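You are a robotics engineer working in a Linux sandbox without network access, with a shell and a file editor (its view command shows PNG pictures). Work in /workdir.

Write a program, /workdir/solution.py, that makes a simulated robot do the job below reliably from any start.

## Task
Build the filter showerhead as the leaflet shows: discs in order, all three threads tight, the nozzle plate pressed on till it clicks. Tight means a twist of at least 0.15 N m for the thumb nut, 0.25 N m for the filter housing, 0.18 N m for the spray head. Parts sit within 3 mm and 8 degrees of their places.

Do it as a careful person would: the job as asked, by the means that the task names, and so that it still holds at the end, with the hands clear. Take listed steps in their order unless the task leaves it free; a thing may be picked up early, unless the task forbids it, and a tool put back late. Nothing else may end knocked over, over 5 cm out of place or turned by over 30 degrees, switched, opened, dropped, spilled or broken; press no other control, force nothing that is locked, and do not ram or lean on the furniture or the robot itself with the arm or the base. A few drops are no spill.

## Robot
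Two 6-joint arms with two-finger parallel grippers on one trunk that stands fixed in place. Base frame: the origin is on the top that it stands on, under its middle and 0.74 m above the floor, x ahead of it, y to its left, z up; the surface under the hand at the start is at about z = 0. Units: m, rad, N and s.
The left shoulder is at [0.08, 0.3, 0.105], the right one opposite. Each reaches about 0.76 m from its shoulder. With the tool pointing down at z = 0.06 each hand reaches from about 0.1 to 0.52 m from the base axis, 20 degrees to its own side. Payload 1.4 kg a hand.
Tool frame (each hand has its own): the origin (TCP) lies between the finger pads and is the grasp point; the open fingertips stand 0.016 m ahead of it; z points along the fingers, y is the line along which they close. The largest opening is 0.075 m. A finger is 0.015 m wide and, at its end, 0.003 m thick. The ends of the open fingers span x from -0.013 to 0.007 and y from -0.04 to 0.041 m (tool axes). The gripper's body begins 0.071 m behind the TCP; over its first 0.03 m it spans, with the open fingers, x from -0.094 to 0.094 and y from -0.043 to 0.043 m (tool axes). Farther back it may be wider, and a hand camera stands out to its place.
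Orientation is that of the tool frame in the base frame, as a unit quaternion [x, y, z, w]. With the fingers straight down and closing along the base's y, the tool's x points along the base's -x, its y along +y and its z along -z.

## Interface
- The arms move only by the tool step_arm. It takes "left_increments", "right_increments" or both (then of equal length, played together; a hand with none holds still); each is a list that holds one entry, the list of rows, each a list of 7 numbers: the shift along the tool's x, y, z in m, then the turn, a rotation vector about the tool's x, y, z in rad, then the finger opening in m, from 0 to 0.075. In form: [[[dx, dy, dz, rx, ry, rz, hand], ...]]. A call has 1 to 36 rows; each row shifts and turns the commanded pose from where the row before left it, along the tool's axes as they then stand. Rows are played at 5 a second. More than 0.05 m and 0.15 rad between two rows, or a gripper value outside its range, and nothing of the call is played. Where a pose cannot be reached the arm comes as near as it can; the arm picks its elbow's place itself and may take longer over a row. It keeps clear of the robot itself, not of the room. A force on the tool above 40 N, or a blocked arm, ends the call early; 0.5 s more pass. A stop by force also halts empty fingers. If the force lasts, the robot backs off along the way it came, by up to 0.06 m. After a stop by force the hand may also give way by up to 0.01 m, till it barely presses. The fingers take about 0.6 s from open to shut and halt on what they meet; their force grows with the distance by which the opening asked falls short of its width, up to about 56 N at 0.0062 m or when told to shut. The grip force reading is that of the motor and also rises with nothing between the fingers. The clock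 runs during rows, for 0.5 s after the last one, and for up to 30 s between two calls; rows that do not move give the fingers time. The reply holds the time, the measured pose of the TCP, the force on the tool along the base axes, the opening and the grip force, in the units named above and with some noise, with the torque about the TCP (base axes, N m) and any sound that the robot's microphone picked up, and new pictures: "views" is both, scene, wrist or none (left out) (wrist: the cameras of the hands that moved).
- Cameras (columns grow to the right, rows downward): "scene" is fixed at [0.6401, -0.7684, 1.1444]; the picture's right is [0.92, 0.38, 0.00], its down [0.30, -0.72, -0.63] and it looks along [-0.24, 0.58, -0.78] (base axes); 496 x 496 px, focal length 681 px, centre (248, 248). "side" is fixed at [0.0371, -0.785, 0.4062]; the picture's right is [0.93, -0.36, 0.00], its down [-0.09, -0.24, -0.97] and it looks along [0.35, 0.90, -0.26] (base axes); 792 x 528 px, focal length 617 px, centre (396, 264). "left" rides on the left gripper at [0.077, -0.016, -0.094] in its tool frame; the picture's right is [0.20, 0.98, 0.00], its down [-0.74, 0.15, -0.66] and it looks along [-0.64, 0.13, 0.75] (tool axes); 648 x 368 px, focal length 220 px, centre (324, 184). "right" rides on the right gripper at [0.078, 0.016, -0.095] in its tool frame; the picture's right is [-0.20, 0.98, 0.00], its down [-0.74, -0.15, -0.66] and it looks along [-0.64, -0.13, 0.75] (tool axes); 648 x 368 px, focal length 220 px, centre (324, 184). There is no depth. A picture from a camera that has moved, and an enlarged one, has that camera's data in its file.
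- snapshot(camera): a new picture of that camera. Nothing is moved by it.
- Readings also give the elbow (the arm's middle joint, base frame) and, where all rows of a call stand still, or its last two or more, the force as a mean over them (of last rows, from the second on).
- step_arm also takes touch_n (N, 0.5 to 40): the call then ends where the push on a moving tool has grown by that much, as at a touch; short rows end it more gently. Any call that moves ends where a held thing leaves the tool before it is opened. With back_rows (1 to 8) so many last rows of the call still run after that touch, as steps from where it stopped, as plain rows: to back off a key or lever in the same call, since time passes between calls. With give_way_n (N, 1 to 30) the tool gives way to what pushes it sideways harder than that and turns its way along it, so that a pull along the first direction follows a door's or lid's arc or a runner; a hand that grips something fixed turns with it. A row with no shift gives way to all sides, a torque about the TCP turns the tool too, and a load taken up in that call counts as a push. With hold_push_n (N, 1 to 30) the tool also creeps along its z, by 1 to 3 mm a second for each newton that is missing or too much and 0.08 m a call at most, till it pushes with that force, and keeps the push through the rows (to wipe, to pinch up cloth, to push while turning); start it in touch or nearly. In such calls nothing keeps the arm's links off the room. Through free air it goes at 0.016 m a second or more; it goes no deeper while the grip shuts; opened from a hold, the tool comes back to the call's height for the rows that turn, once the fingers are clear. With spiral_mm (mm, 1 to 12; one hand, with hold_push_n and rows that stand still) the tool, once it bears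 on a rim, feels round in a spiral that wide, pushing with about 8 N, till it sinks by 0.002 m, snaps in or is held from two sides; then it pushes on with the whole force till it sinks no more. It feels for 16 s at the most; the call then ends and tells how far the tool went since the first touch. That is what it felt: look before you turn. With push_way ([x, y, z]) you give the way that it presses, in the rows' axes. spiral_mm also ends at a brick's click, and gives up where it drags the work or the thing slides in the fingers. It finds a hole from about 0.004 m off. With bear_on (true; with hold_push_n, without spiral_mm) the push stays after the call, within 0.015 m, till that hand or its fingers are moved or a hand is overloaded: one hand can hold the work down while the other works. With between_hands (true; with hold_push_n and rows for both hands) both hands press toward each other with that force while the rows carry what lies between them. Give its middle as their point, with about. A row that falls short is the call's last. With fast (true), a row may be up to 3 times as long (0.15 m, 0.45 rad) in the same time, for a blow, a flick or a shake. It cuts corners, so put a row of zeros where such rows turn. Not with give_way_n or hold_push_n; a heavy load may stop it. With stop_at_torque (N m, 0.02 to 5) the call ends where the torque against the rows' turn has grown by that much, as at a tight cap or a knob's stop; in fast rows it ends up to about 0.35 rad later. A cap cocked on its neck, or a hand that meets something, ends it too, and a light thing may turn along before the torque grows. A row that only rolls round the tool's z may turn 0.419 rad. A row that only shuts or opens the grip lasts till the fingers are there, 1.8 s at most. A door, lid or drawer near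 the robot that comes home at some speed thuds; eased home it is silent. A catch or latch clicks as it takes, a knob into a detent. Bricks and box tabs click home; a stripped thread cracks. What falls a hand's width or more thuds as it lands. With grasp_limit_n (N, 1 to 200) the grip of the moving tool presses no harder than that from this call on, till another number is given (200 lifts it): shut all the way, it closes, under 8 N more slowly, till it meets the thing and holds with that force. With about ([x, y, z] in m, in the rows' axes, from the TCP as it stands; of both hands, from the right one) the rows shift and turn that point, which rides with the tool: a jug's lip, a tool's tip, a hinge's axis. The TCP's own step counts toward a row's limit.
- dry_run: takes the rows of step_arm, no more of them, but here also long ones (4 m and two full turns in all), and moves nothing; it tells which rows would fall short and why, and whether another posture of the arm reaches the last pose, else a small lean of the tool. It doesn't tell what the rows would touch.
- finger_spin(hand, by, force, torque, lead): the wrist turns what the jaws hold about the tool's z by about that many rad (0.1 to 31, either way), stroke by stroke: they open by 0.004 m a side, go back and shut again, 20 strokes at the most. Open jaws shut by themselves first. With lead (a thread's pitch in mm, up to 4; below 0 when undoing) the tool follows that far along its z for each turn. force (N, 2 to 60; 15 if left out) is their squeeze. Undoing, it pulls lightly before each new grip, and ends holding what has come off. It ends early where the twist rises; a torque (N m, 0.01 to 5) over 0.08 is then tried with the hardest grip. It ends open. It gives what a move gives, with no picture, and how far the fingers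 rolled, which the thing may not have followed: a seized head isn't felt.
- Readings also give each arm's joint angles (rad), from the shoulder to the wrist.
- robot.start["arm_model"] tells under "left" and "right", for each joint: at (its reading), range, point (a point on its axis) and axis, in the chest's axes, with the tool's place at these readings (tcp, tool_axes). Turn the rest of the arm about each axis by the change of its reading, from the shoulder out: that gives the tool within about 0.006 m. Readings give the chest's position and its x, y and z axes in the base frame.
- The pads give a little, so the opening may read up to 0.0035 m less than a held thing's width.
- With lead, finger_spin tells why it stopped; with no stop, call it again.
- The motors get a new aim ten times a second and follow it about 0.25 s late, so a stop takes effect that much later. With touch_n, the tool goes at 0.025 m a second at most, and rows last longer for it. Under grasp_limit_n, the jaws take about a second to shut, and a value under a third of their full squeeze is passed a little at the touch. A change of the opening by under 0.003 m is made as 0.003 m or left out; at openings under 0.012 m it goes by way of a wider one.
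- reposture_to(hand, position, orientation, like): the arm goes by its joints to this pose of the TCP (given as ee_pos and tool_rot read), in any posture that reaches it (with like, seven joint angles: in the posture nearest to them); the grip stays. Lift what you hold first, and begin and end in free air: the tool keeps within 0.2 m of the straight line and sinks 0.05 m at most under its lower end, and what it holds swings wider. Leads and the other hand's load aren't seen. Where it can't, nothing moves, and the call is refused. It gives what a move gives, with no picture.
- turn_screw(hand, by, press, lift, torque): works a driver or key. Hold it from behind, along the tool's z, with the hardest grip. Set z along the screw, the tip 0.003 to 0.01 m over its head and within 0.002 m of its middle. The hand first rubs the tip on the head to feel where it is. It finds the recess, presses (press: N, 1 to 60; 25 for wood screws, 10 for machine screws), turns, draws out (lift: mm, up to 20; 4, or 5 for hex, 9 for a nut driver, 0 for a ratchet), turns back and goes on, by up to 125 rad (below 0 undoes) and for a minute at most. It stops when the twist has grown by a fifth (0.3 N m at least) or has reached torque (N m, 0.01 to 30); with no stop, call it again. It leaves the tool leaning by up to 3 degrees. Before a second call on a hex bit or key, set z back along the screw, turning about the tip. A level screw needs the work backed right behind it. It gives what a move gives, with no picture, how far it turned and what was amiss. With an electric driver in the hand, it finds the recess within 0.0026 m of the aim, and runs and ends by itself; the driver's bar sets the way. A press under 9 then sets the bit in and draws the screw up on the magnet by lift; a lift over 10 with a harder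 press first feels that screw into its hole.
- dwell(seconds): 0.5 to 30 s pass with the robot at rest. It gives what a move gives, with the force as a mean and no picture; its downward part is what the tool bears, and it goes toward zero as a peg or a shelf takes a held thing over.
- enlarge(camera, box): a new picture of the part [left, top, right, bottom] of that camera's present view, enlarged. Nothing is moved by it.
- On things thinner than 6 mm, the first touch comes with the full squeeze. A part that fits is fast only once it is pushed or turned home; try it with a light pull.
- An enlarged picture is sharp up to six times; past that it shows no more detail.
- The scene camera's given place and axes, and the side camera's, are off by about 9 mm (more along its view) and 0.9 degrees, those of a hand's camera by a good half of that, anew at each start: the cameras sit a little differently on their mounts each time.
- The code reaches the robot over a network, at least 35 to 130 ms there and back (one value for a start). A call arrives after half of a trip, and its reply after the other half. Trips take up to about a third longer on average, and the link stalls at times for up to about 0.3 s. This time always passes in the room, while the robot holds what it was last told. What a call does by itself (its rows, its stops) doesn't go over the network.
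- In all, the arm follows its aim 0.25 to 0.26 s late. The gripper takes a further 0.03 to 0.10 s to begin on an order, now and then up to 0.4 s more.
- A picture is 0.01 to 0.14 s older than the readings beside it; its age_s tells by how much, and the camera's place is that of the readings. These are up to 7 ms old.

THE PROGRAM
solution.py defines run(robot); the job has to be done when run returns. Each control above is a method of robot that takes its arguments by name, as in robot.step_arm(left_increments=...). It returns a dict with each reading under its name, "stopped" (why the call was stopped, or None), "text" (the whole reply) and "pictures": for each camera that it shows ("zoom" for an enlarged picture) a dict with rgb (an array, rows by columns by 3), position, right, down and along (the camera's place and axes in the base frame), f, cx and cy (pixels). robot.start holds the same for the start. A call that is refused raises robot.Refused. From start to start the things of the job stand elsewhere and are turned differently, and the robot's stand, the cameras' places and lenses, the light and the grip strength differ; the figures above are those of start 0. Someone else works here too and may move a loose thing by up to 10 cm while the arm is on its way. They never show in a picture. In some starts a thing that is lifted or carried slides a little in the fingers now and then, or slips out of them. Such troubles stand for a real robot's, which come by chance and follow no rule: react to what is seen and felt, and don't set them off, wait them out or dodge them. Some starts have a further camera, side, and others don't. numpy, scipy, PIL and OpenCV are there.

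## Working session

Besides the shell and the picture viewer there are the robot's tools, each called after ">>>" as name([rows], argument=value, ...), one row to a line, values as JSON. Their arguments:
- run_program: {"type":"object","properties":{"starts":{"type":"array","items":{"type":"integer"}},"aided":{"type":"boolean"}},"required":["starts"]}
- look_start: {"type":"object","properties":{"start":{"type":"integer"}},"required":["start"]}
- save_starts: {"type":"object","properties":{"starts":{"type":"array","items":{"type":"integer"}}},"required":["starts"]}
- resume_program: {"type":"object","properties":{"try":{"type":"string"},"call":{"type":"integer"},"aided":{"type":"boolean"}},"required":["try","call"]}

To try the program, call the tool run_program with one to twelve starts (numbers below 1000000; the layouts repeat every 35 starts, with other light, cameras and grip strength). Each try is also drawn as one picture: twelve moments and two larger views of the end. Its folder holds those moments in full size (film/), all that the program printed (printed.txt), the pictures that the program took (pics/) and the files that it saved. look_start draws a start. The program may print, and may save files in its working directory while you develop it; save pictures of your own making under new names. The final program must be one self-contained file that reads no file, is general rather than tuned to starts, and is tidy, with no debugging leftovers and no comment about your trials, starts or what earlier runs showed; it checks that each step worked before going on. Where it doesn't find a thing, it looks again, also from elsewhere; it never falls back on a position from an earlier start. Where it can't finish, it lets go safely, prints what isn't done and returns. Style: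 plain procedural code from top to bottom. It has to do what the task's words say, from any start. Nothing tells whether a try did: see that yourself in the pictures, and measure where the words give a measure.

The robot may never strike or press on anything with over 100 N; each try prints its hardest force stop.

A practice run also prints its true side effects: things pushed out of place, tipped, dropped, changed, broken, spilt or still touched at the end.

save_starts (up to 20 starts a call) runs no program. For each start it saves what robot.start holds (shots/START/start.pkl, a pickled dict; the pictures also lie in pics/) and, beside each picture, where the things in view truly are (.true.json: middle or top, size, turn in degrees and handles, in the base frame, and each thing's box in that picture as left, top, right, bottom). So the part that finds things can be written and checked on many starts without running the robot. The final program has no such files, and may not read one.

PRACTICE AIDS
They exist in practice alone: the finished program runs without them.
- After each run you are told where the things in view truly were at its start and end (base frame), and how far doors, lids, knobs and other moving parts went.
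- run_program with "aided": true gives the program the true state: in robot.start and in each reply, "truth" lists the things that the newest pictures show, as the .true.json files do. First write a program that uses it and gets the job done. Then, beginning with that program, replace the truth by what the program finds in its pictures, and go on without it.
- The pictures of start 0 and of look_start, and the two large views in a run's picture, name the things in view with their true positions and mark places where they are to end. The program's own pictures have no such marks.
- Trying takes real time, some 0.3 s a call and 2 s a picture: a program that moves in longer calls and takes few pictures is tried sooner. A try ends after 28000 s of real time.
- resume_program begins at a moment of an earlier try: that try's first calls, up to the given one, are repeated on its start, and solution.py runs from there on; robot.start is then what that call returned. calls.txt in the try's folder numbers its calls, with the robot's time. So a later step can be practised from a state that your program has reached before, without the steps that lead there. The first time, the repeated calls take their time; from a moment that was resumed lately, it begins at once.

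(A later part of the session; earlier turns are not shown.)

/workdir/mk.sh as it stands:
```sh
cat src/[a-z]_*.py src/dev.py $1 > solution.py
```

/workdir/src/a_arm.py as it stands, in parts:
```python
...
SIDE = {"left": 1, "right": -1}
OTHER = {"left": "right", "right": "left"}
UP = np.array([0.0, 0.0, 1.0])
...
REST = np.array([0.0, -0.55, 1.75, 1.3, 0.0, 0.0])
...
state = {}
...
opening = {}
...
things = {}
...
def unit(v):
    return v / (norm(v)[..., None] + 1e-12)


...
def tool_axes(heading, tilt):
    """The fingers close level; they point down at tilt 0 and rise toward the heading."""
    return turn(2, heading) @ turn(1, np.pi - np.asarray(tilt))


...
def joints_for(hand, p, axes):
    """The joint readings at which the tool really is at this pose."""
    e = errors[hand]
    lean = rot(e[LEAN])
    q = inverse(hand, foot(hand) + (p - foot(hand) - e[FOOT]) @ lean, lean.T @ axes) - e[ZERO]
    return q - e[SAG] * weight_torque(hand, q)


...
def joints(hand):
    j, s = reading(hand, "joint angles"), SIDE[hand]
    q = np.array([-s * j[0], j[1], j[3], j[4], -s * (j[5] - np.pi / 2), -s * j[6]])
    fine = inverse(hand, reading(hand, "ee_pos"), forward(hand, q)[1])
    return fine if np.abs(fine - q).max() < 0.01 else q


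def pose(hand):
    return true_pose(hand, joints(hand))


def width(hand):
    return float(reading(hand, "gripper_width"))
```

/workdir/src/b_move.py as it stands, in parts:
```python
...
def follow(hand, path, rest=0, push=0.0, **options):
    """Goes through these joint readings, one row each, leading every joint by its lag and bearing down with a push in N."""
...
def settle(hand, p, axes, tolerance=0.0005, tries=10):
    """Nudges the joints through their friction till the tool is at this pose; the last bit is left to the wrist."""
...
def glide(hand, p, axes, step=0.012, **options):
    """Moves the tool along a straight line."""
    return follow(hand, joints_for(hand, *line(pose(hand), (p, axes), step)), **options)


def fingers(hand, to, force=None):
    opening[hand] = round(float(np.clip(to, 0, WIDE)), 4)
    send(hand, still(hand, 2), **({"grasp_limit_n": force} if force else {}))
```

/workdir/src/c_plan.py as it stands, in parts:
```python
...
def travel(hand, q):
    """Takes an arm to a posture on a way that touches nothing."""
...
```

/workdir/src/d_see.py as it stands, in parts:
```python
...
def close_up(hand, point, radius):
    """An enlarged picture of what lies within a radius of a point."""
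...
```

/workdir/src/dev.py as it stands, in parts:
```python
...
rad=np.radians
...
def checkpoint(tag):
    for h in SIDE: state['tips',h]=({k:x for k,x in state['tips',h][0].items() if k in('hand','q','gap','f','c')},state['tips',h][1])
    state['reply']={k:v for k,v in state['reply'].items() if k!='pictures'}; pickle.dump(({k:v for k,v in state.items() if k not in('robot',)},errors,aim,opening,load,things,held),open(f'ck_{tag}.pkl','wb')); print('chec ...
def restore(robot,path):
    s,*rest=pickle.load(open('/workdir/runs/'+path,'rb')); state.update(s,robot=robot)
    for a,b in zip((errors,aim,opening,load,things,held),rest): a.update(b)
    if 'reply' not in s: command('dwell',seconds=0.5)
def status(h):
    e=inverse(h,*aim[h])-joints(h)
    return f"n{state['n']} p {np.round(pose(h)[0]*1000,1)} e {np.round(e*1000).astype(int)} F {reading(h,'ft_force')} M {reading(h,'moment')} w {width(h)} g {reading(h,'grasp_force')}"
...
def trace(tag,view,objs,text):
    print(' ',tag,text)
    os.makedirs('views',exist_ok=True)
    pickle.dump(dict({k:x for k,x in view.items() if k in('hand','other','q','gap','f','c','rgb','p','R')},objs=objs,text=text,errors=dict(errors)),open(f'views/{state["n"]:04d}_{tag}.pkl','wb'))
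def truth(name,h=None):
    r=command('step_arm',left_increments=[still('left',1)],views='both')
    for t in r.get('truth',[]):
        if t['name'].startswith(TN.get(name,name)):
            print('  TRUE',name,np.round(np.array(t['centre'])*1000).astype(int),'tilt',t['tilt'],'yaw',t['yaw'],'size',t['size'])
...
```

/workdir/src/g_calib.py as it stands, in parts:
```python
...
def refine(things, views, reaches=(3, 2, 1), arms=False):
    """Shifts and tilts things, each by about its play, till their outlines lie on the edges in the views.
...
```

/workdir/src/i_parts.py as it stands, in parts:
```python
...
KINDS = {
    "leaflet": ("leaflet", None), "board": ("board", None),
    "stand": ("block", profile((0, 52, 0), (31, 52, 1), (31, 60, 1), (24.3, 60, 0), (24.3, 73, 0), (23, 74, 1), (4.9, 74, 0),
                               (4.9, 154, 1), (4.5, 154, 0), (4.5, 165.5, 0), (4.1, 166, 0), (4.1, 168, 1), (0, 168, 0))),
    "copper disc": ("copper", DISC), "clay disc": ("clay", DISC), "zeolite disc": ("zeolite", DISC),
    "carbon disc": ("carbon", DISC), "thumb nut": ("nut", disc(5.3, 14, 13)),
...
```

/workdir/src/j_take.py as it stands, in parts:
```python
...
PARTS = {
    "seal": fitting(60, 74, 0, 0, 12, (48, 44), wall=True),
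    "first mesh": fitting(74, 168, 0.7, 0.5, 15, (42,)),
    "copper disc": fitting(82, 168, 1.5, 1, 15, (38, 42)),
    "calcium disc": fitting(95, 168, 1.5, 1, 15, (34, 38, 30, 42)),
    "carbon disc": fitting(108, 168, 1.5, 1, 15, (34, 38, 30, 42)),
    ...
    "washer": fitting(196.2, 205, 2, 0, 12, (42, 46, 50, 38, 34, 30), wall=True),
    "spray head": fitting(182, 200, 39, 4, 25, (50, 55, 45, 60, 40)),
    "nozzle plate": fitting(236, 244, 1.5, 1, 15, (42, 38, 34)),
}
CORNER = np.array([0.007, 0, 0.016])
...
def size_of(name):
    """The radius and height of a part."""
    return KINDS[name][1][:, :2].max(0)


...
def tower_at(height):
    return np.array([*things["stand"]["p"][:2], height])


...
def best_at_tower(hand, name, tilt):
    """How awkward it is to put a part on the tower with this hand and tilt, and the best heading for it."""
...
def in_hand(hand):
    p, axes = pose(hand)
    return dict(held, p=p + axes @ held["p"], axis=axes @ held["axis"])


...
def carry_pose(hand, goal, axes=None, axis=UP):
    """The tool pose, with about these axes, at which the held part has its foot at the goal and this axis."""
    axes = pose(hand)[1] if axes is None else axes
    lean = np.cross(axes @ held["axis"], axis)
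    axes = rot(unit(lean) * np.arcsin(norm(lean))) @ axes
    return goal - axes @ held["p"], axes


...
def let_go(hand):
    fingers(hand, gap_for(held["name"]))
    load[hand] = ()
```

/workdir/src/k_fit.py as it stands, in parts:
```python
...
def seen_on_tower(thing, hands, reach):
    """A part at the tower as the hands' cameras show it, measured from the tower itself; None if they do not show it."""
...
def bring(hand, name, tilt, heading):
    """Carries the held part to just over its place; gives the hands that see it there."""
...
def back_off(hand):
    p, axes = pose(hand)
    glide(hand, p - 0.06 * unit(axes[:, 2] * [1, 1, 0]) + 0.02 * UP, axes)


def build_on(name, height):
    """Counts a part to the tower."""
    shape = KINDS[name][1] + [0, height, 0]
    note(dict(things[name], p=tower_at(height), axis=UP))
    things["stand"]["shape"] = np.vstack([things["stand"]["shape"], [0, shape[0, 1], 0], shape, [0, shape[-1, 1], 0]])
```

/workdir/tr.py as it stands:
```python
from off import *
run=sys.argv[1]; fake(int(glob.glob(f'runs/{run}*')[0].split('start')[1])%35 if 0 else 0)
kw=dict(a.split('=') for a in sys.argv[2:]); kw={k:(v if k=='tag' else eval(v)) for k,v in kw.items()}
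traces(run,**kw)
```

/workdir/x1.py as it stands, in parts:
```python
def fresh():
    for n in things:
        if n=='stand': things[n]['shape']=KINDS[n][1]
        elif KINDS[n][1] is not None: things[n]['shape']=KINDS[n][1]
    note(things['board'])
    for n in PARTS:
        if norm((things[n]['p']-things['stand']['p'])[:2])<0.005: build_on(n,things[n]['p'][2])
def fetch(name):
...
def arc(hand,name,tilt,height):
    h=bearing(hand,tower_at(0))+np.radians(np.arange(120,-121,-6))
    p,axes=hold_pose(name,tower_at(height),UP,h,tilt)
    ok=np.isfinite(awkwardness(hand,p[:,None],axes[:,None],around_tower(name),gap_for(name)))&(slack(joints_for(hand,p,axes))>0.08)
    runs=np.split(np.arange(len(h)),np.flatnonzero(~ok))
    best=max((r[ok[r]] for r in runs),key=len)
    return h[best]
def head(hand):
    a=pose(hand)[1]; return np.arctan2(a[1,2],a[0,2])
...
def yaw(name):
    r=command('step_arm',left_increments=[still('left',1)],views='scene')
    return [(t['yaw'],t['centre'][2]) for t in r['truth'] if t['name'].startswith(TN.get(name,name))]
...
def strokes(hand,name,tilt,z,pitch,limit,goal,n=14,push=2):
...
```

View /workdir/m.png

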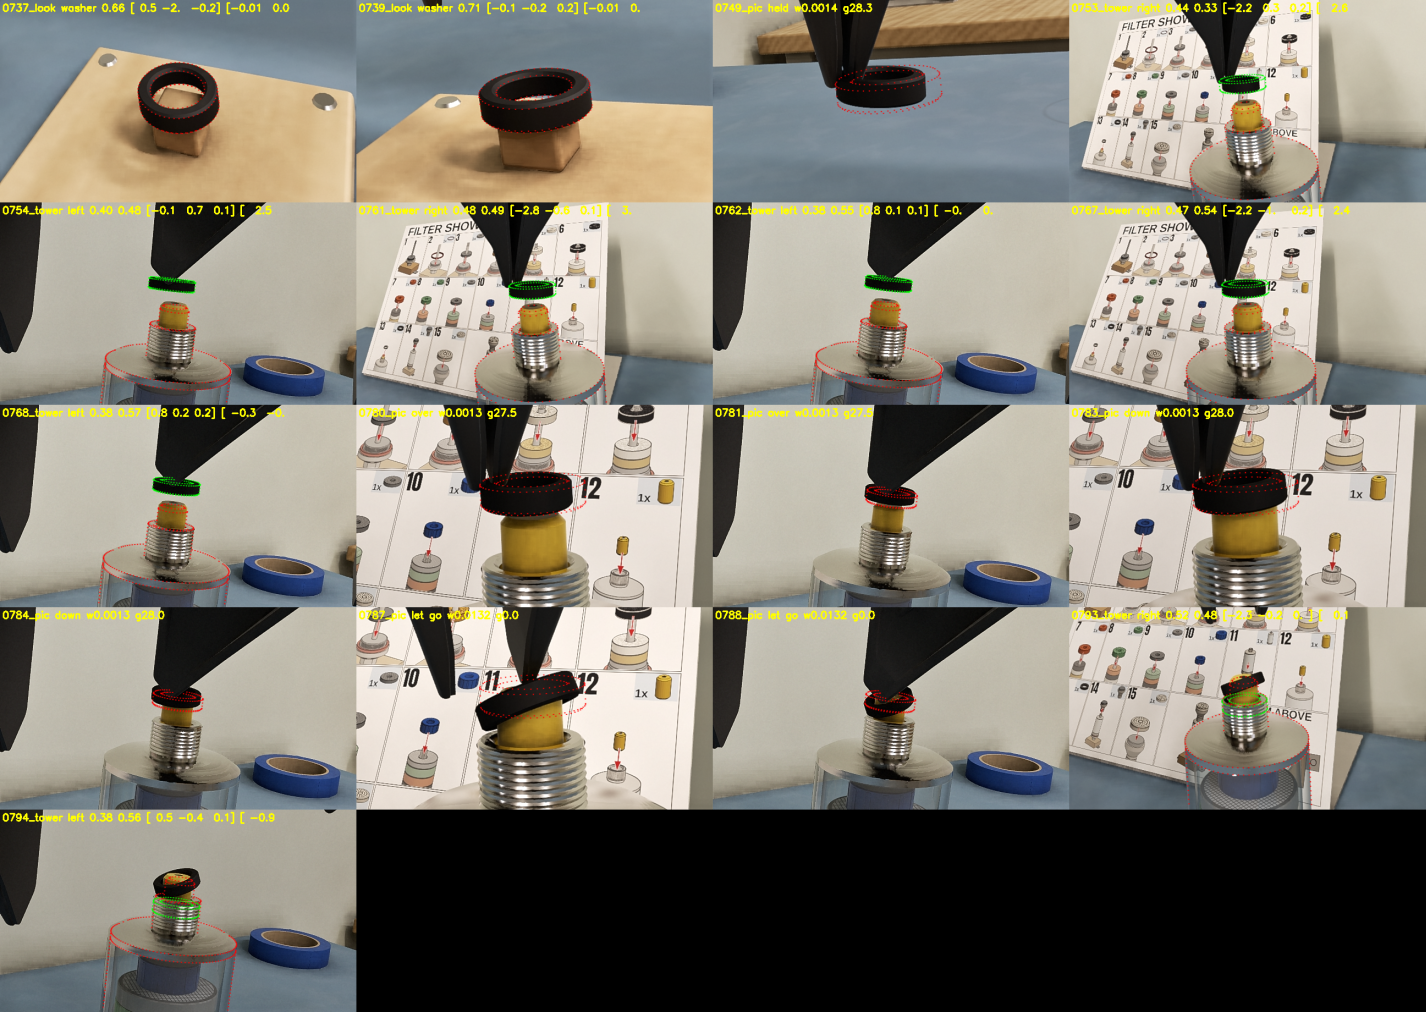

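```bash
cd /workdir
cat >> x1.py <<'EOF'
def tower_shift(hand,height):
    view=close_up(hand,tower_at(height-0.015),0.045)
    tower=dict(things['stand'],play=(0.003,0.0005,0.01)); sure=refine([tower],[view],(6,3,1.5,0.7))[0]
    off=tower['p']+height*tower['axis']-tower_at(height)
    side=unit(np.cross(UP,tower_at(0)-view['p']))
    trace('shift',view,[tower],f'{sure:.2f} {np.round(off*1000,1)}')
    return off
def comb(hand,name,heading,tilt,force):
    part=PARTS[name]; inner=KINDS[name][1][0,0]; top=part['seat']+size_of(name)[1]
    axes=tool_axes(heading,tilt); opening[hand]=round(2*inner+0.001,4)
    at=lambda z,off=0: tower_at(z)+off-axes@CORNER
    travel(hand,joints_for(hand,at(max(0.19,part['entry']+0.03)),axes))
    glide(hand,at(part['entry']+0.012),axes,0.008); settle(hand,at(part['entry']+0.01),axes,0.001,3)
    off=tower_shift(hand,part['entry'])*[1,1,0]
    settle(hand,at(part['entry']+0.006,off),axes,0.0004)
    c=lambda: np.round((pose(hand)[0]+pose(hand)[1]@CORNER-tower_at(0)-off)*1000,1)
    def pic(tag): trace('pic',close_up(hand,tower_at(part['entry']-0.003),size_of(name)[0]*1.7),[],tag+f' w{width(hand)} {c()}')
    pic('over')
    glide(hand,at(top-0.001,off),axes,0.0015,rest=2); pic('down'); print(status(hand)); truth(name)
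    goal=joints_for(hand,at(top,off),axes)
    for F in force:
        follow(hand,np.linspace(joints(hand),goal,5)[1:],2,push=F); print(F,status(hand),c()); truth(name)
    pic('pushed')
    follow(hand,joints(hand)[None].repeat(3,0),push=[4,2,0]); glide(hand,at(part['entry']+0.015,off),axes,0.004); truth(name)
EOF
cat > e23.py <<'EOF'
def run(robot):
    restore(robot,'038_start0/ck_washer.pkl'); things['washer']['p'][:2]=0; fresh()
    name='washer'; hand='right'; H=arc(hand,name,rad(45),0.2); print(np.degrees(H[[0,-1]]))
    comb(hand,name,H.mean()+rad(45),rad(45),(2,4))
    comb(hand,name,H.mean()-rad(45),rad(45),(2,4))
    back_off(hand); build_on(name,0.1962); travel(hand,REST); checkpoint('washer')
EOF
sh mk.sh "x1.py e23.py"
```

```text
(no output)
```

>>> resume_program(try="038_start0", call=797, aided=true)

```text
start 0: the program ran to its end; ended at 1432 s after 43 calls; force stops 0; side effects: none; picture: runs/039_start0/film.png
truly, at the start (base frame, m): housing seal middle [0.332, -0.222, 0.019], turned -85.0 degrees; mesh screen middle [0.548, -0.107, 0.004], turned 136.0 degrees; copper filter disc middle [0.422, 0.104, 0.007], turned -140.0 degrees; calcium filter disc middle [0.309, 0.22, 0.007], turned 124.0 degrees; carbon filter disc middle [0.504, 0.269, 0.007], turned 155.0 degrees; clay filter disc middle [0.542, 0.103, 0.007], turned 165.0 degrees; zeolite filter disc middle [0.411, 0.199, 0.007], turned 30.0 degrees; mesh screen middle [0.247, 0.054, 0.004], turned -2.0 degrees; flow limiter middle [0.33, -0.131, 0.01], turned 85.0 degrees; rubber washer middle [0.34, -0.28, 0.02], turned -90.0 degrees; thumb nut middle [0.33, 0.102, 0.007], turned -65.0 degrees; filter housing middle [0.605, -0.172, 0.029], turned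 79.0 degrees; spray head middle [0.299, -0.025, 0.031], turned 76.0 degrees; nozzle plate middle [0.427, -0.155, 0.007], turned -76.0 degrees; leaflet middle [0.715, 0.176, 0.133], turned -90.0 degrees
truly, at the end (base frame, m): housing seal middle [0.411, -0.051, 0.063], turned -113.0 degrees; mesh screen middle [0.41, -0.049, 0.078], turned 148.0 degrees; copper filter disc middle [0.41, -0.049, 0.088], turned -134.0 degrees; calcium filter disc middle [0.41, -0.049, 0.101], turned 74.0 degrees; carbon filter disc middle [0.41, -0.05, 0.114], turned 107.0 degrees; clay filter disc middle [0.411, -0.05, 0.127], turned 129.0 degrees; zeolite filter disc middle [0.409, -0.05, 0.14], turned 155.0 degrees; mesh screen middle [0.41, -0.05, 0.151], turned -118.0 degrees; flow limiter middle [0.41, -0.05, 0.195], turned 107.0 degrees; rubber washer middle [0.41, -0.05, 0.199], turned 13.0 degrees; thumb nut middle [0.41, -0.05, 0.161], turned -97.0 degrees; filter housing middle [0.41, -0.05, 0.131], turned 141.0 degrees; spray head middle [0.299, -0.025, 0.031], turned 76.0 degrees; nozzle plate middle [0.427, -0.155, 0.007], turned -76.0 degrees
[101.6778 -24.3222]
  shift 0.45 [-1.  -1.2  0.3]
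  pic over w0.0162 [  0.1  -0.4 211.2]
  pic down w0.0162 [ -0.4   1.5 202.8]
n806 p [406.1 -56.1 219. ] e [ 1 -6 13 -7 -1 -1] F [ 1.1 -0.9  3. ] M [ 0.02  0.03 -0.02] w 0.0162 g 0.2
  TRUE washer [410 -50 199] tilt 0 yaw 13.0 size [0.021, 0.02, 0.005]
2 n808 p [406.8 -57.9 217.6] e [-1 24  4 37 23  8] F [-1.1  0.4  2.2] M [-0.01  0.01  0.05] w 0.0162 g 0.1 [  0.3  -0.3 201.3]
  TRUE washer [410 -50 199] tilt 0 yaw 13.0 size [0.021, 0.02, 0.005]
4 n810 p [406.3 -57.3 217.2] e [ 4 28  7 49 35  9] F [-0.3 -0.5  2.8] M [ 0.02  0.   -0.01] w 0.0162 g 0.0 [ -0.3   0.3 200.9]
  TRUE washer [410 -50 199] tilt 0 yaw 13.0 size [0.021, 0.02, 0.005]
  pic pushed w0.0162 [ -0.3   0.3 200.9]
  TRUE washer [410 -50 199] tilt 0 yaw 13.0 size [0.021, 0.02, 0.005]
  shift 0.43 [-2.1  0.1  0.2]
  pic over w0.0162 [  0.   -0.1 210.4]
  pic down w0.0162 [ -0.5   1.9 202.8]
n829 p [399.2 -47.3 219. ] e [ -1 -10  20 -14   3   3] F [0.2 1.3 1.8] M [-0.05  0.03  0.02] w 0.0162 g 0.1
  TRUE washer [410 -50 199] tilt 0 yaw 13.0 size [0.021, 0.02, 0.005]
2 n831 p [400.3 -48.8 218. ] e [ -4   6  13  23 -17 -11] F [0.  1.1 3.5] M [-0.07  0.02 -0.03] w 0.0162 g 0.0 [  0.6   0.5 201.8]
  TRUE washer [410 -50 199] tilt 0 yaw 13.0 size [0.021, 0.02, 0.005]
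4 n833 p [399.8 -48.3 217. ] e [ -2  27   9  55 -19  -7] F [-0.5  0.8  2.9] M [-0.01 -0.05 -0.05] w 0.0162 g 0.0 [ -0.    0.9 200.7]
  TRUE washer [410 -50 199] tilt 0 yaw 13.0 size [0.021, 0.02, 0.005]
  pic pushed w0.0162 [ -0.    0.9 200.7]
  TRUE washer [410 -50 199] tilt 0 yaw 13.0 size [0.021, 0.02, 0.005]
checkpoint washer call 840 t 1431.8
```

```bash
cd /workdir; head -12 runs/039_start0/printed.txt | cut -c1-200; python tr.py 039 cols=4 scale=0.55
```

```text
[101.6778 -24.3222]
  shift 0.45 [-1.  -1.2  0.3]
  pic over w0.0162 [  0.1  -0.4 211.2]
  pic down w0.0162 [ -0.4   1.5 202.8]
n806 p [406.1 -56.1 219. ] e [ 1 -6 13 -7 -1 -1] F [ 1.1 -0.9  3. ] M [ 0.02  0.03 -0.02] w 0.0162 g 0.2
  TRUE washer [410 -50 199] tilt 0 yaw 13.0 size [0.021, 0.02, 0.005]
2 n808 p [406.8 -57.9 217.6] e [-1 24  4 37 23  8] F [-1.1  0.4  2.2] M [-0.01  0.01  0.05] w 0.0162 g 0.1 [  0.3  -0.3 201.3]
  TRUE washer [410 -50 199] tilt 0 yaw 13.0 size [0.021, 0.02, 0.005]
4 n810 p [406.3 -57.3 217.2] e [ 4 28  7 49 35  9] F [-0.3 -0.5  2.8] M [ 0.02  0.   -0.01] w 0.0162 g 0.0 [ -0.3   0.3 200.9]
  TRUE washer [410 -50 199] tilt 0 yaw 13.0 size [0.021, 0.02, 0.005]
  pic pushed w0.0162 [ -0.3   0.3 200.9]
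  TRUE washer [410 -50 199] tilt 0 yaw 13.0 size [0.021, 0.02, 0.005]
8
```

View /workdir/m.png

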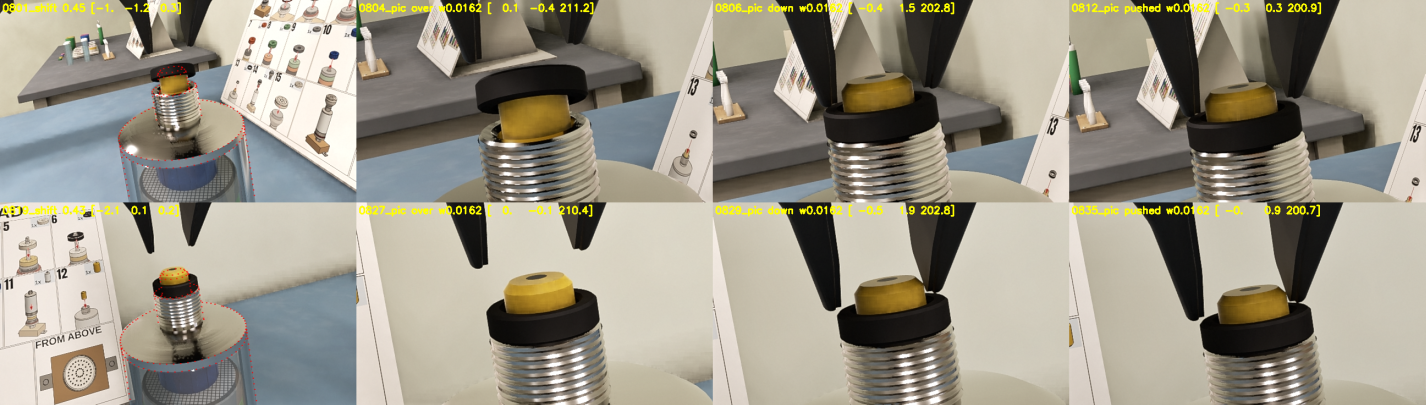

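```bash
cd /workdir
sed -i 's/fitting(182, 200, 39, 4, 25,/fitting(185, 205, 39, 4, 30,/' src/j_take.py
cat > e24.py <<'EOF'
def run(robot):
    restore(robot,'039_start0/ck_washer.pkl'); fresh()
    name='spray head'
    hand,tilt=fetch(name); truth(name)
    hands=bring(hand,name,tilt,best_at_tower(hand,name,tilt)[1])
    for z in (0.2,0.195,0.19,0.186):
        glide(hand,*carry_pose(hand,tower_at(z)),0.002,rest=2); print('  down',z,status(hand),np.round((in_hand(hand)['p']-tower_at(0))*1000,1))
    follow(hand,joints(hand)[None].repeat(3,0),2,push=3); print('  push',status(hand),np.round((in_hand(hand)['p']-tower_at(0))*1000,1))
    seen_on_tower(in_hand(hand),hands,4); truth(name)
    travel(OTHER[hand],REST); state['job']=hand,tilt,hands; checkpoint('head_on')
    strokes(hand,name,tilt,in_hand(hand)['p'][2],0.0015,0.25,0.6,n=24)
    z=in_hand(hand)['p'][2]
    let_go(hand); back_off(hand); truth(name)
    t=seen_on_tower(dict(things[name],p=tower_at(z),axis=UP),[hand],5)
    build_on(name,t['p'][2]); travel(hand,REST); checkpoint('head')
EOF
sh mk.sh "x1.py e24.py"
```

```text
(no output)
```

>>> resume_program(try="039_start0", call=840, aided=true)

```text
start 0: the program ran to its end; ended at 1665 s after 129 calls; force stops 0; side effects: none; picture: runs/040_start0/film.png
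truly, at the start (base frame, m): housing seal middle [0.332, -0.222, 0.019], turned -85.0 degrees; mesh screen middle [0.548, -0.107, 0.004], turned 136.0 degrees; copper filter disc middle [0.422, 0.104, 0.007], turned -140.0 degrees; calcium filter disc middle [0.309, 0.22, 0.007], turned 124.0 degrees; carbon filter disc middle [0.504, 0.269, 0.007], turned 155.0 degrees; clay filter disc middle [0.542, 0.103, 0.007], turned 165.0 degrees; zeolite filter disc middle [0.411, 0.199, 0.007], turned 30.0 degrees; mesh screen middle [0.247, 0.054, 0.004], turned -2.0 degrees; flow limiter middle [0.33, -0.131, 0.01], turned 85.0 degrees; rubber washer middle [0.34, -0.28, 0.02], turned -90.0 degrees; thumb nut middle [0.33, 0.102, 0.007], turned -65.0 degrees; filter housing middle [0.605, -0.172, 0.029], turned 79.0 degrees; spray head middle [0.299, -0.025, 0.031], turned 76.0 degrees; nozzle plate middle [0.427, -0.155, 0.007], turned -76.0 degrees; leaflet middle [0.715, 0.176, 0.133], turned -90.0 degrees
truly, at the end (base frame, m): housing seal middle [0.411, -0.051, 0.063], turned -113.0 degrees; mesh screen middle [0.41, -0.049, 0.078], turned 148.0 degrees; copper filter disc middle [0.41, -0.049, 0.088], turned -134.0 degrees; calcium filter disc middle [0.41, -0.049, 0.101], turned 74.0 degrees; carbon filter disc middle [0.41, -0.05, 0.114], turned 107.0 degrees; clay filter disc middle [0.411, -0.05, 0.127], turned 129.0 degrees; zeolite filter disc middle [0.409, -0.05, 0.14], turned 155.0 degrees; mesh screen middle [0.41, -0.05, 0.151], turned -118.0 degrees; flow limiter middle [0.41, -0.05, 0.195], turned 106.0 degrees; rubber washer middle [0.41, -0.05, 0.198], turned 9.0 degrees; thumb nut middle [0.41, -0.05, 0.161], turned -97.0 degrees; filter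 housing middle [0.41, -0.05, 0.131], turned 141.0 degrees; spray head middle [0.41, -0.05, 0.214], turned 47.0 degrees; nozzle plate middle [0.427, -0.155, 0.007], turned -76.0 degrees
p [403.1 -47.3 239.5] e [  3  24 -10  27   2   7] F [-0.6 -2.2  0.7] M [ 0.09 -0.04  0.02] w 0.0563 g 27.0 185.5 [(123.0, 0.217)]
  turn -24.0 0.065 n902 p [403.9 -47.3 239.4] e [  4  27 -16  36  -1  10] F [-0.2 -3.3 -0.1] M [0.16 0.12 0.05] w 0.0568 g 25.7 185.4 [(3.0, 0.217)]
  turn -24.0 0.046 n909 p [402.6 -47.  237.4] e [  4  23 -12  25   7  -4] F [-0.9 -2.3  0.1] M [ 0.16 -0.08  0.03] w 0.0568 g 27.3 183.4 [(-118.0, 0.216)]
  turn -24.0 0.015 n916 p [403.3 -47.4 238.6] e [  4  25 -10  28   3   8] F [-0.3 -0.9  0.8] M [ 0.01 -0.03  0.01] w 0.0563 g 27.1 184.6 [(121.0, 0.216)]
  turn -24.0 0.077 n925 p [402.8 -47.4 236.4] e [ 7 22 -9 24 13  2] F [-1.8 -2.3  0.1] M [ 0.19 -0.23  0.06] w 0.057 g 26.8 182.3 [(1.0, 0.215)]
  turn -24.0 0.04 n933 p [403.8 -47.6 237.3] e [  5  29 -19  37   2   7] F [-0.7 -1.8 -0.2] M [ 0.12 -0.16  0.03] w 0.0567 g 26.8 183.3 [(-120.0, 0.214)]
  turn -24.0 0.004 n940 p [403.  -47.8 236.8] e [  5  26 -12  29   6   9] F [ 0.3 -0.8  0.3] M [-0.05  0.03  0.  ] w 0.0566 g 26.5 182.8 [(120.0, 0.214)]
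STOP 947 stopped in row 12 (right hand): the torque grew by the amount asked; the commanded pose is now the measured one
  turn 35.0 0.072 n949 p [404.6 -51.9 234.1] e [-2  0  0  0 -3 -2] F [-0.2 -0.8  2.3] M [0.03 0.05 0.07] w 0.057 g 26.9 180.1 [(57.0, 0.214)]
   1 0.2 0.09  e [  8 -12   7 -11  27  10] F [1.5 1.5 0.2] M [0.   0.05 0.09] w 0.057 g 26.4 
   2 1.6 0.32  e [  9 -10 -16  -6  30  13] F [ 1.7  0.3 -3.3] M [0.2  0.07 0.32] w 0.057 g 26.4 
   3 2.9 0.34  e [ 10  -6 -15  10  32  15] F [ 4.3  0.8 -4. ] M [0.26 0.12 0.34] w 0.057 g 27.4 [(55.0, 0.214)]
   4 3.9 0.36  e [ 13   2 -21  17  41  22] F [ 2.7  0.2 -3.1] M [0.23 0.11 0.36] w 0.057 g 26.4 
   5 5.1 0.45  e [ 15  11 -23  19  47  26] F [ 1.7 -0.8 -2.6] M [0.23 0.11 0.45] w 0.057 g 26.7 
   6 6.8 0.53  e [ 13  11 -22  18  43  24] F [ 2.5 -2.3 -2.3] M [0.31 0.16 0.52] w 0.057 g 26.8 [(51.0, 0.214)]
   7 8.3 0.56  e [ 13   7 -15  11  44  29] F [ 2.4 -2.1 -2.7] M [0.29 0.17 0.55] w 0.057 g 26.3 
   8 10.0 0.56  e [ 12   5 -14   9  41  33] F [ 1.3 -1.1 -2. ] M [0.23 0.21 0.55] w 0.057 g 26.6 
   9 11.2 0.58  e [ 14   6 -14  10  47  37] F [ 0.9 -2.1 -2.1] M [0.12 0.14 0.57] w 0.057 g 26.7 [(48.0, 0.214)]
   10 12.1 0.64  e [ 17   8 -17  13  56  45] F [ 1.  -2.6 -2.7] M [0.13 0.15 0.63] w 0.057 g 26.4 
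  TRUE spray head [410 -50 214] tilt 0 yaw 47.0 size [0.058, 0.058, 0.062]
  tower right 0.34 0.65 [-2.4  0.1  0.1] [  3.    0.4 182.1] [0.8 0.6]
checkpoint head call 969 t 1665.2
```

```bash
cd /workdir; cat runs/040_start0/printed.txt | cut -c1-200; python tr.py 040 cols=4 scale=0.55
```

```text
spray head right 0.0 [50. 48.] n 840 t 1431.8
  look spray head 0.79 [-0.8  0.2 -0.4] [0. 0. 1.]
  look spray head 0.73 [ 1.4 -0.8  0.1] [0. 0. 1.]
  grip n850 p [295.8 -27.2  54.3] e [  3   0  -1 -14   4   2] F [ 0.9 -0.4 -0.5] M [-0.03  0.05 -0.01] w 0.0567 g 26.9
  TRUE spray head [297 -28 103] tilt 1 yaw 77.0 size [0.058, 0.058, 0.062]
  tower right 0.37 0.42 [-0.6 -0.5  0.1] [  1.9   2.8 213.7] [ 0.7 -0.9]
  tower left 0.35 0.65 [ 0.4 -0.6  0.2] [  1.4   1.3 215. ] [-0.9  1.1]
  off [0.7 2.1 2.4] [ 0.8 -0.7]
  tower right 0.37 0.51 [-0.9 -0.3  0.3] [  1.6   0.1 210.8] [-0.2  0.7]
  tower left 0.35 0.68 [ 0.3 -0.6  0.2] [ -0.4   0.6 212.2] [-1.6  1.4]
  off [ 0.5 -0.4 -0.5] [-0.7  0.5]
  down 0.2 n869 p [404.3 -52.3 249.8] e [ -4 -12   4 -12  -8   8] F [0.8 0.5 0.6] M [-0.02 -0.02  0.01] w 0.0567 g 26.7 [ -0.8  -1.3 195.8]
  down 0.195 n870 p [404.7 -52.2 246.4] e [  0 -14  10 -15  -6   6] F [ 1.  -0.4  0.5] M [-0.03 -0.04 -0.04] w 0.0567 g 27.1 [ -0.5  -1.  192.4]
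  down 0.19 n871 p [404.7 -51.2 242.5] e [  2 -14  13 -14   3   4] F [1.7 0.2 0.7] M [-0.06  0.09 -0.01] w 0.0567 g 26.8 [ -0.3   0.1 188.6]
  down 0.186 n872 p [404.9 -51.9 242.1] e [  1  -8  16 -12   1   1] F [1.3 1.5 0.8] M [ 0.01  0.1  -0.01] w 0.0567 g 26.6 [  0.3  -0.3 188.2]
  push n873 p [404.4 -51.5 240.9] e [ 1 11 17 52  5  0] F [0.4 0.8 2.3] M [0.08 0.15 0.04] w 0.0567 g 26.6 [ -0.2   0.4 186.9]
  tower right 0.23 0.53 [-0.5  0.4  0.1] [  0.3  -0.1 186.2] [1.4 0.3]
  tower left 0.39 0.60 [ 0.1 -1.2  0. ] [ -0.1   1.  189. ] [ 0.8 -0.7]
  TRUE spray head [410 -50 219] tilt 0 yaw 65.0 size [0.058, 0.058, 0.062]
checkpoint head_on call 877 t 1486.3
arc [ 95.6778 -24.3222]
  turn -24.0 0.051 n878 p [404.2 -47.8 241.9] e [ 5 22 -4 26 -3  4] F [ 0.3 -0.3 -0.7] M [-0.03 -0.08  0.05] w 0.0567 g 27.2 187.9 [(4.0, 0.219)]
  turn -24.0 0.068 n885 p [403.  -47.4 239.6] e [  4  24 -12  27   4   1] F [-0.9 -1.1  0.5] M [ 0.01 -0.07  0.06] w 0.057 g 27.8 185.6 [(-116.0, 0.218)]
  turn -24.0 0.033 n892 p [403.1 -47.3 239.5] e [  3  24 -10  27   2   7] F [-0.6 -2.2  0.7] M [ 0.09 -0.04  0.02] w 0.0563 g 27.0 185.5 [(123.0, 0.217)]
  turn -24.0 0.065 n902 p [403.9 -47.3 239.4] e [  4  27 -16  36  -1  10] F [-0.2 -3.3 -0.1] M [0.16 0.12 0.05] w 0.0568 g 25.7 185.4 [(3.0, 0.217)]
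  turn -24.0 0.046 n909 p [402.6 -47.  237.4] e [  4  23 -12  25   7  -4] F [-0.9 -2.3  0.1] M [ 0.16 -0.08  0.03] w 0.0568 g 27.3 183.4 [(-118.0, 0.216)]
  turn -24.0 0.015 n916 p [403.3 -47.4 238.6] e [  4  25 -10  28   3   8] F [-0.3 -0.9  0.8] M [ 0.01 -0.03  0.01] w 0.0563 g 27.1 184.6 [(121.0, 0.216)]
  turn -24.0 0.077 n925 p [402.8 -47.4 236.4] e [ 7 22 -9 24 13  2] F [-1.8 -2.3  0.1] M [ 0.19 -0.23  0.06] w 0.057 g 26.8 182.3 [(1.0, 0.215)]
  turn -24.0 0.04 n933 p [403.8 -47.6 237.3] e [  5  29 -19  37   2   7] F [-0.7 -1.8 -0.2] M [ 0.12 -0.16  0.03] w 0.0567 g 26.8 183.3 [(-120.0, 0.214)]
  turn -24.0 0.004 n940 p [403.  -47.8 236.8] e [  5  26 -12  29   6   9] F [ 0.3 -0.8  0.3] M [-0.05  0.03  0.  ] w 0.0566 g 26.5 182.8 [(120.0, 0.214)]
STOP 947 stopped in row 12 (right hand): the torque grew by the amount asked; the commanded pose is now the measured one
  turn 35.0 0.072 n949 p [404.6 -51.9 234.1] e [-2  0  0  0 -3 -2] F [-0.2 -0.8  2.3] M [0.03 0.05 0.07] w 0.057 g 26.9 180.1 [(57.0, 0.214)]
   1 0.2 0.09  e [  8 -12   7 -11  27  10] F [1.5 1.5 0.2] M [0.   0.05 0.09] w 0.057 g 26.4 
   2 1.6 0.32  e [  9 -10 -16  -6  30  13] F [ 1.7  0.3 -3.3] M [0.2  0.07 0.32] w 0.057 g 26.4 
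   3 2.9 0.34  e [ 10  -6 -15  10  32  15] F [ 4.3  0.8 -4. ] M [0.26 0.12 0.34] w 0.057 g 27.4 [(55.0, 0.214)]
   4 3.9 0.36  e [ 13   2 -21  17  41  22] F [ 2.7  0.2 -3.1] M [0.23 0.11 0.36] w 0.057 g 26.4 
   5 5.1 0.45  e [ 15  11 -23  19  47  26] F [ 1.7 -0.8 -2.6] M [0.23 0.11 0.45] w 0.057 g 26.7 
   6 6.8 0.53  e [ 13  11 -22  18  43  24] F [ 2.5 -2.3 -2.3] M [0.31 0.16 0.52] w 0.057 g 26.8 [(51.0, 0.214)]
   7 8.3 0.56  e [ 13   7 -15  11  44  29] F [ 2.4 -2.1 -2.7] M [0.29 0.17 0.55] w 0.057 g 26.3 
   8 10.0 0.56  e [ 12   5 -14   9  41  33] F [ 1.3 -1.1 -2. ] M [0.23 0.21 0.55] w 0.057 g 26.6 
   9 11.2 0.58  e [ 14   6 -14  10  47  37] F [ 0.9 -2.1 -2.1] M [0.12 0.14 0.57] w 0.057 g 26.7 [(48.0, 0.214)]
   10 12.1 0.64  e [ 17   8 -17  13  56  45] F [ 1.  -2.6 -2.7] M [0.13 0.15 0.63] w 0.057 g 26.4 
  TRUE spray head [410 -50 214] tilt 0 yaw 47.0 size [0.058, 0.058, 0.062]
  tower right 0.34 0.65 [-2.4  0.1  0.1] [  3.    0.4 182.1] [0.8 0.6]
checkpoint head call 969 t 1665.2
9
```

View /workdir/m.png

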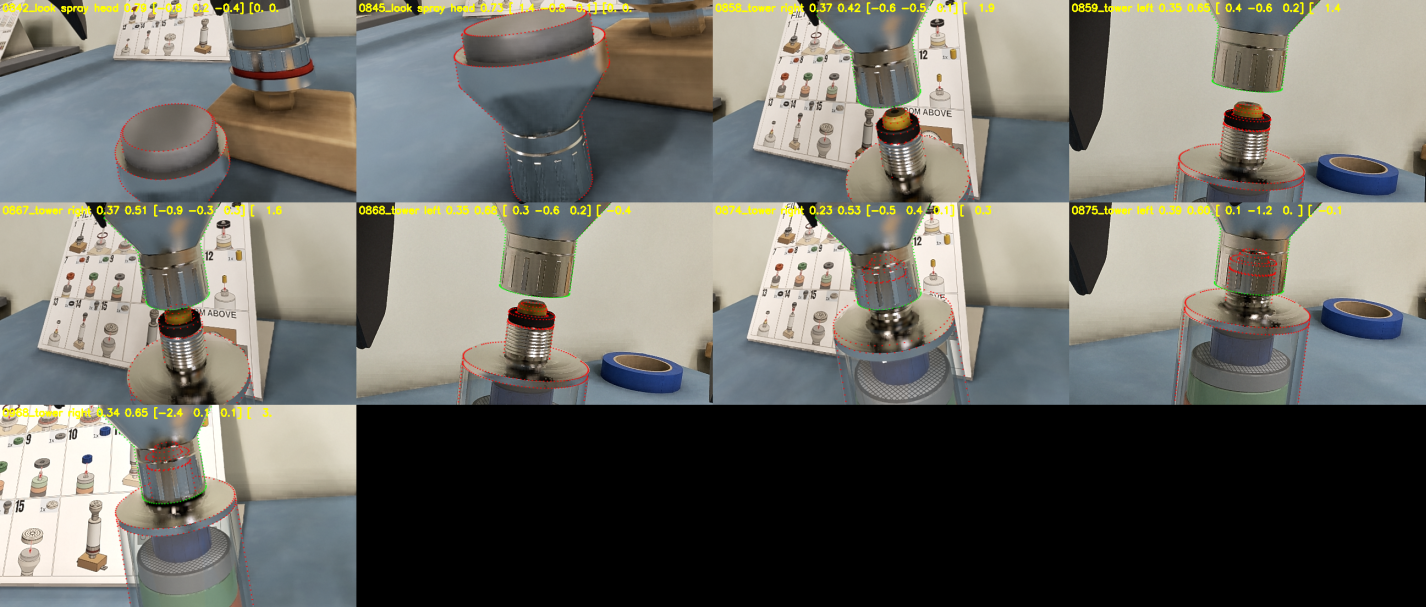

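```bash
cd /workdir
sed -i 's/fitting(185, 205, 39, 4, 30,/fitting(183, 205, 39, 4, 30,/; s/fitting(236, 244, 1.5, 1, 15,/fitting(236.5, 245, 1.5, 1, 15,/' src/j_take.py
cat > e25.py <<'EOF'
def run(robot):
    restore(robot,'040_start0/ck_head.pkl'); things['spray head']['p'][2]=0.183; fresh()
    name='nozzle plate'
    hand,tilt=fetch(name); truth(name)
    hands=bring(hand,name,tilt,best_at_tower(hand,name,tilt)[1])
    for z in (0.244,0.24,0.236):
        glide(hand,*carry_pose(hand,tower_at(z)),0.002,rest=2); print('  down',z,status(hand),np.round((in_hand(hand)['p']-tower_at(0))*1000,1))
    seen_on_tower(in_hand(hand),hands,4); truth(name)
    let_go(hand); glide(hand,pose(hand)[0]+0.03*UP,pose(hand)[1]); truth(name); checkpoint('plate_on')
    t=seen_on_tower(dict(things[name],p=tower_at(0.24),axis=UP),hands,5)
    top=t['p'][2]+0.0125; axes=tool_axes(head(hand),tilt); fingers(hand,0,20)
    at=lambda z: tower_at(z)-axes@CORNER
    c=lambda: np.round((pose(hand)[0]+pose(hand)[1]@CORNER-tower_at(0))*1000,1)
    glide(hand,at(top+0.005),axes,0.005); settle(hand,at(top+0.004),axes,0.001,3); glide(hand,at(top-0.002),axes,0.002,rest=1)
    q=joints(hand); F0=0
    for F in (3,6,9,12,15,18,21,24,27,30):
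        ok=follow(hand,q[None].repeat(3,0),2,push=np.linspace(F0,F,4)[1:]); F0=F; print(F,ok,status(hand),c(),[l for l in state['reply']['text'].split('\n') if not l.startswith(('left','right','t:','chest'))],yaw(name))
        if not ok: break
    trace('pic',close_up(OTHER[hand],tower_at(0.245),0.05),[],'pushed')
    if ok: follow(hand,q[None].repeat(10,0),push=np.linspace(F0,0,10))
    glide(hand,at(top+0.03),axes); t=seen_on_tower(dict(things[name],p=tower_at(0.238),axis=UP),hands,5); truth(name)
    for h in SIDE: travel(h,REST)
EOF
sh mk.sh "x1.py e25.py"
```

```text
(no output)
```

>>> resume_program(try="040_start0", call=969, aided=true)

```text
start 0: the program ran to its end; ended at 1765 s after 68 calls; force stops 0; side effects: none; picture: runs/041_start0/film.png
truly, at the start (base frame, m): housing seal middle [0.332, -0.222, 0.019], turned -85.0 degrees; mesh screen middle [0.548, -0.107, 0.004], turned 136.0 degrees; copper filter disc middle [0.422, 0.104, 0.007], turned -140.0 degrees; calcium filter disc middle [0.309, 0.22, 0.007], turned 124.0 degrees; carbon filter disc middle [0.504, 0.269, 0.007], turned 155.0 degrees; clay filter disc middle [0.542, 0.103, 0.007], turned 165.0 degrees; zeolite filter disc middle [0.411, 0.199, 0.007], turned 30.0 degrees; mesh screen middle [0.247, 0.054, 0.004], turned -2.0 degrees; flow limiter middle [0.33, -0.131, 0.01], turned 85.0 degrees; rubber washer middle [0.34, -0.28, 0.02], turned -90.0 degrees; thumb nut middle [0.33, 0.102, 0.007], turned -65.0 degrees; filter housing middle [0.605, -0.172, 0.029], turned 79.0 degrees; spray head middle [0.299, -0.025, 0.031], turned 76.0 degrees; nozzle plate middle [0.427, -0.155, 0.007], turned -76.0 degrees; leaflet middle [0.715, 0.176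, 0.133], turned -90.0 degrees
truly, at the end (base frame, m): housing seal middle [0.411, -0.051, 0.063], turned -113.0 degrees; mesh screen middle [0.41, -0.049, 0.078], turned 148.0 degrees; copper filter disc middle [0.41, -0.049, 0.088], turned -134.0 degrees; calcium filter disc middle [0.41, -0.049, 0.101], turned 74.0 degrees; carbon filter disc middle [0.41, -0.05, 0.114], turned 107.0 degrees; clay filter disc middle [0.411, -0.05, 0.127], turned 129.0 degrees; zeolite filter disc middle [0.409, -0.05, 0.14], turned 155.0 degrees; mesh screen middle [0.41, -0.05, 0.151], turned -118.0 degrees; flow limiter middle [0.41, -0.05, 0.195], turned 107.0 degrees; rubber washer middle [0.41, -0.05, 0.198], turned 9.0 degrees; thumb nut middle [0.41, -0.05, 0.161], turned -97.0 degrees; filter housing middle [0.41, -0.05, 0.131], turned 141.0 degrees; spray head middle [0.41, -0.05, 0.214], turned 47.0 degrees; nozzle plate middle [0.41, -0.05, 0.243], turned -130.0 degrees
15.4 [ -1.1   1.6 239. ]
  down 0.236 n997 p [404.9 -53.4 256.1] e [-4 -6 14 -9  4 -5] F [-0.4  2.2  2.6] M [-0.04  0.06 -0.02] w 0.0567 g 15.1 [  0.2  -0.1 238.6]
  tower right 0.48 0.72 [ 0.2 -1.   0.1] [ -0.3  -0.7 238.5] [-0.4 -0.4]
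  tower left 0.39 0.63 [ 2.6 -2.7  0.3] [ -2.    2.2 239.5] [-0.8  0.3]
  TRUE nozzle plate [410 -50 244] tilt 0 yaw -130.0 size [0.058, 0.058, 0.013]
  TRUE nozzle plate [410 -50 244] tilt 0 yaw -130.0 size [0.058, 0.058, 0.013]
checkpoint plate_on call 1003 t 1718.2
  tower right 0.39 0.75 [-0.  -1.1 -0.1] [  0.   -0.2 238.2] [-0.1 -0. ]
  tower left 0.36 0.66 [ 2.6 -2.7  0.4] [ -2.4   2.4 239.3] [-0.   0.3]
3 True n1010 p [403.3 -53.1 267.5] e [ 2 14 10 46  0  5] F [-0.2 -0.3  3.4] M [ 0.01  0.01 -0.03] w 0.0 g 14.2 [ -0.3   0.2 251. ] [] [(-130.0, 0.244)]
6 True n1012 p [403.2 -53.  266.5] e [  0  40  11 100   2   2] F [0.4 0.5 5.1] M [ 0.02 -0.02 -0.01] w 0.0 g 14.7 [ -0.6   0.3 249.9] [] [(-130.0, 0.244)]
9 True n1014 p [403.1 -53.8 265.1] e [  1  48  33 134   7  -6] F [0.6 0.2 8.3] M [ 0.09 -0.01  0.05] w 0.0 g 14.7 [ -0.9  -0.7 248.5] [] [(-130.0, 0.244)]
12 True n1016 p [401.  -53.4 263.1] e [  1  64  62 175  11  -5] F [ 0.3 -0.4 13.2] M [ 0.05 -0.02 -0.01] w 0.0 g 15.1 [ -3.   -0.4 246.4] [] [(-130.0, 0.244)]
15 True n1018 p [401.6 -54.9 261.9] e [ -2  82  68 225  14   5] F [-0.2  1.6 15.3] M [ 0.01 -0.07  0.02] w 0.0 g 14.6 [ -2.5  -1.8 245.3] [] [(-130.0, 0.244)]
18 True n1020 p [400.  -53.2 259.8] e [  0  94  81 266  14   2] F [ 0.1  0.1 16.9] M [ 0.07 -0.1   0.02] w 0.0 g 14.4 [ -4.2  -0.3 243.1] [] [(-130.0, 0.244)]
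  TEXT 1022 heard: snap
21 True n1022 p [401.1 -54.4 255.2] e [ -4  99  96 304  17  -3] F [ 0.5  1.2 18.5] M [ 0.07 -0.09 -0.01] w 0.0 g 14.5 [ -3.3  -1.6 238.4] ['heard: snap'] [(-130.0, 0.243)]
24 True n1024 p [401.3 -53.8 252.6] e [ -4 108 111 347  20  -1] F [ 1.   1.6 21.5] M [ 0.05 -0.1  -0.04] w 0.0 g 14.6 [ -3.2  -1.  235.8] [] [(-130.0, 0.243)]
27 True n1026 p [400.9 -53.5 251.3] e [ -5 124 119 395  22   1] F [ 1.5  1.2 23.5] M [ 0.09 -0.14  0.  ] w 0.0 g 15.5 [ -3.6  -0.8 234.5] [] [(-130.0, 0.243)]
30 True n1028 p [400.6 -53.  250.5] e [ -6 138 131 441  23   3] F [ 1.6  1.1 25.5] M [ 0.08 -0.18  0.01] w 0.0 g 14.7 [ -4.   -0.3 233.6] [] [(-130.0, 0.243)]
  pic pushed
  tower right 0.34 0.82 [ 0.  -0.5  0.1] [ -0.3  -0.2 236.9] [-0.1 -0.2]
  tower left 0.36 0.83 [ 2.4 -2.4  0.3] [ -2.2   2.2 238.3] [-0.2  0.2]
  TRUE nozzle plate [410 -50 243] tilt 0 yaw -130.0 size [0.058, 0.058, 0.013]
```

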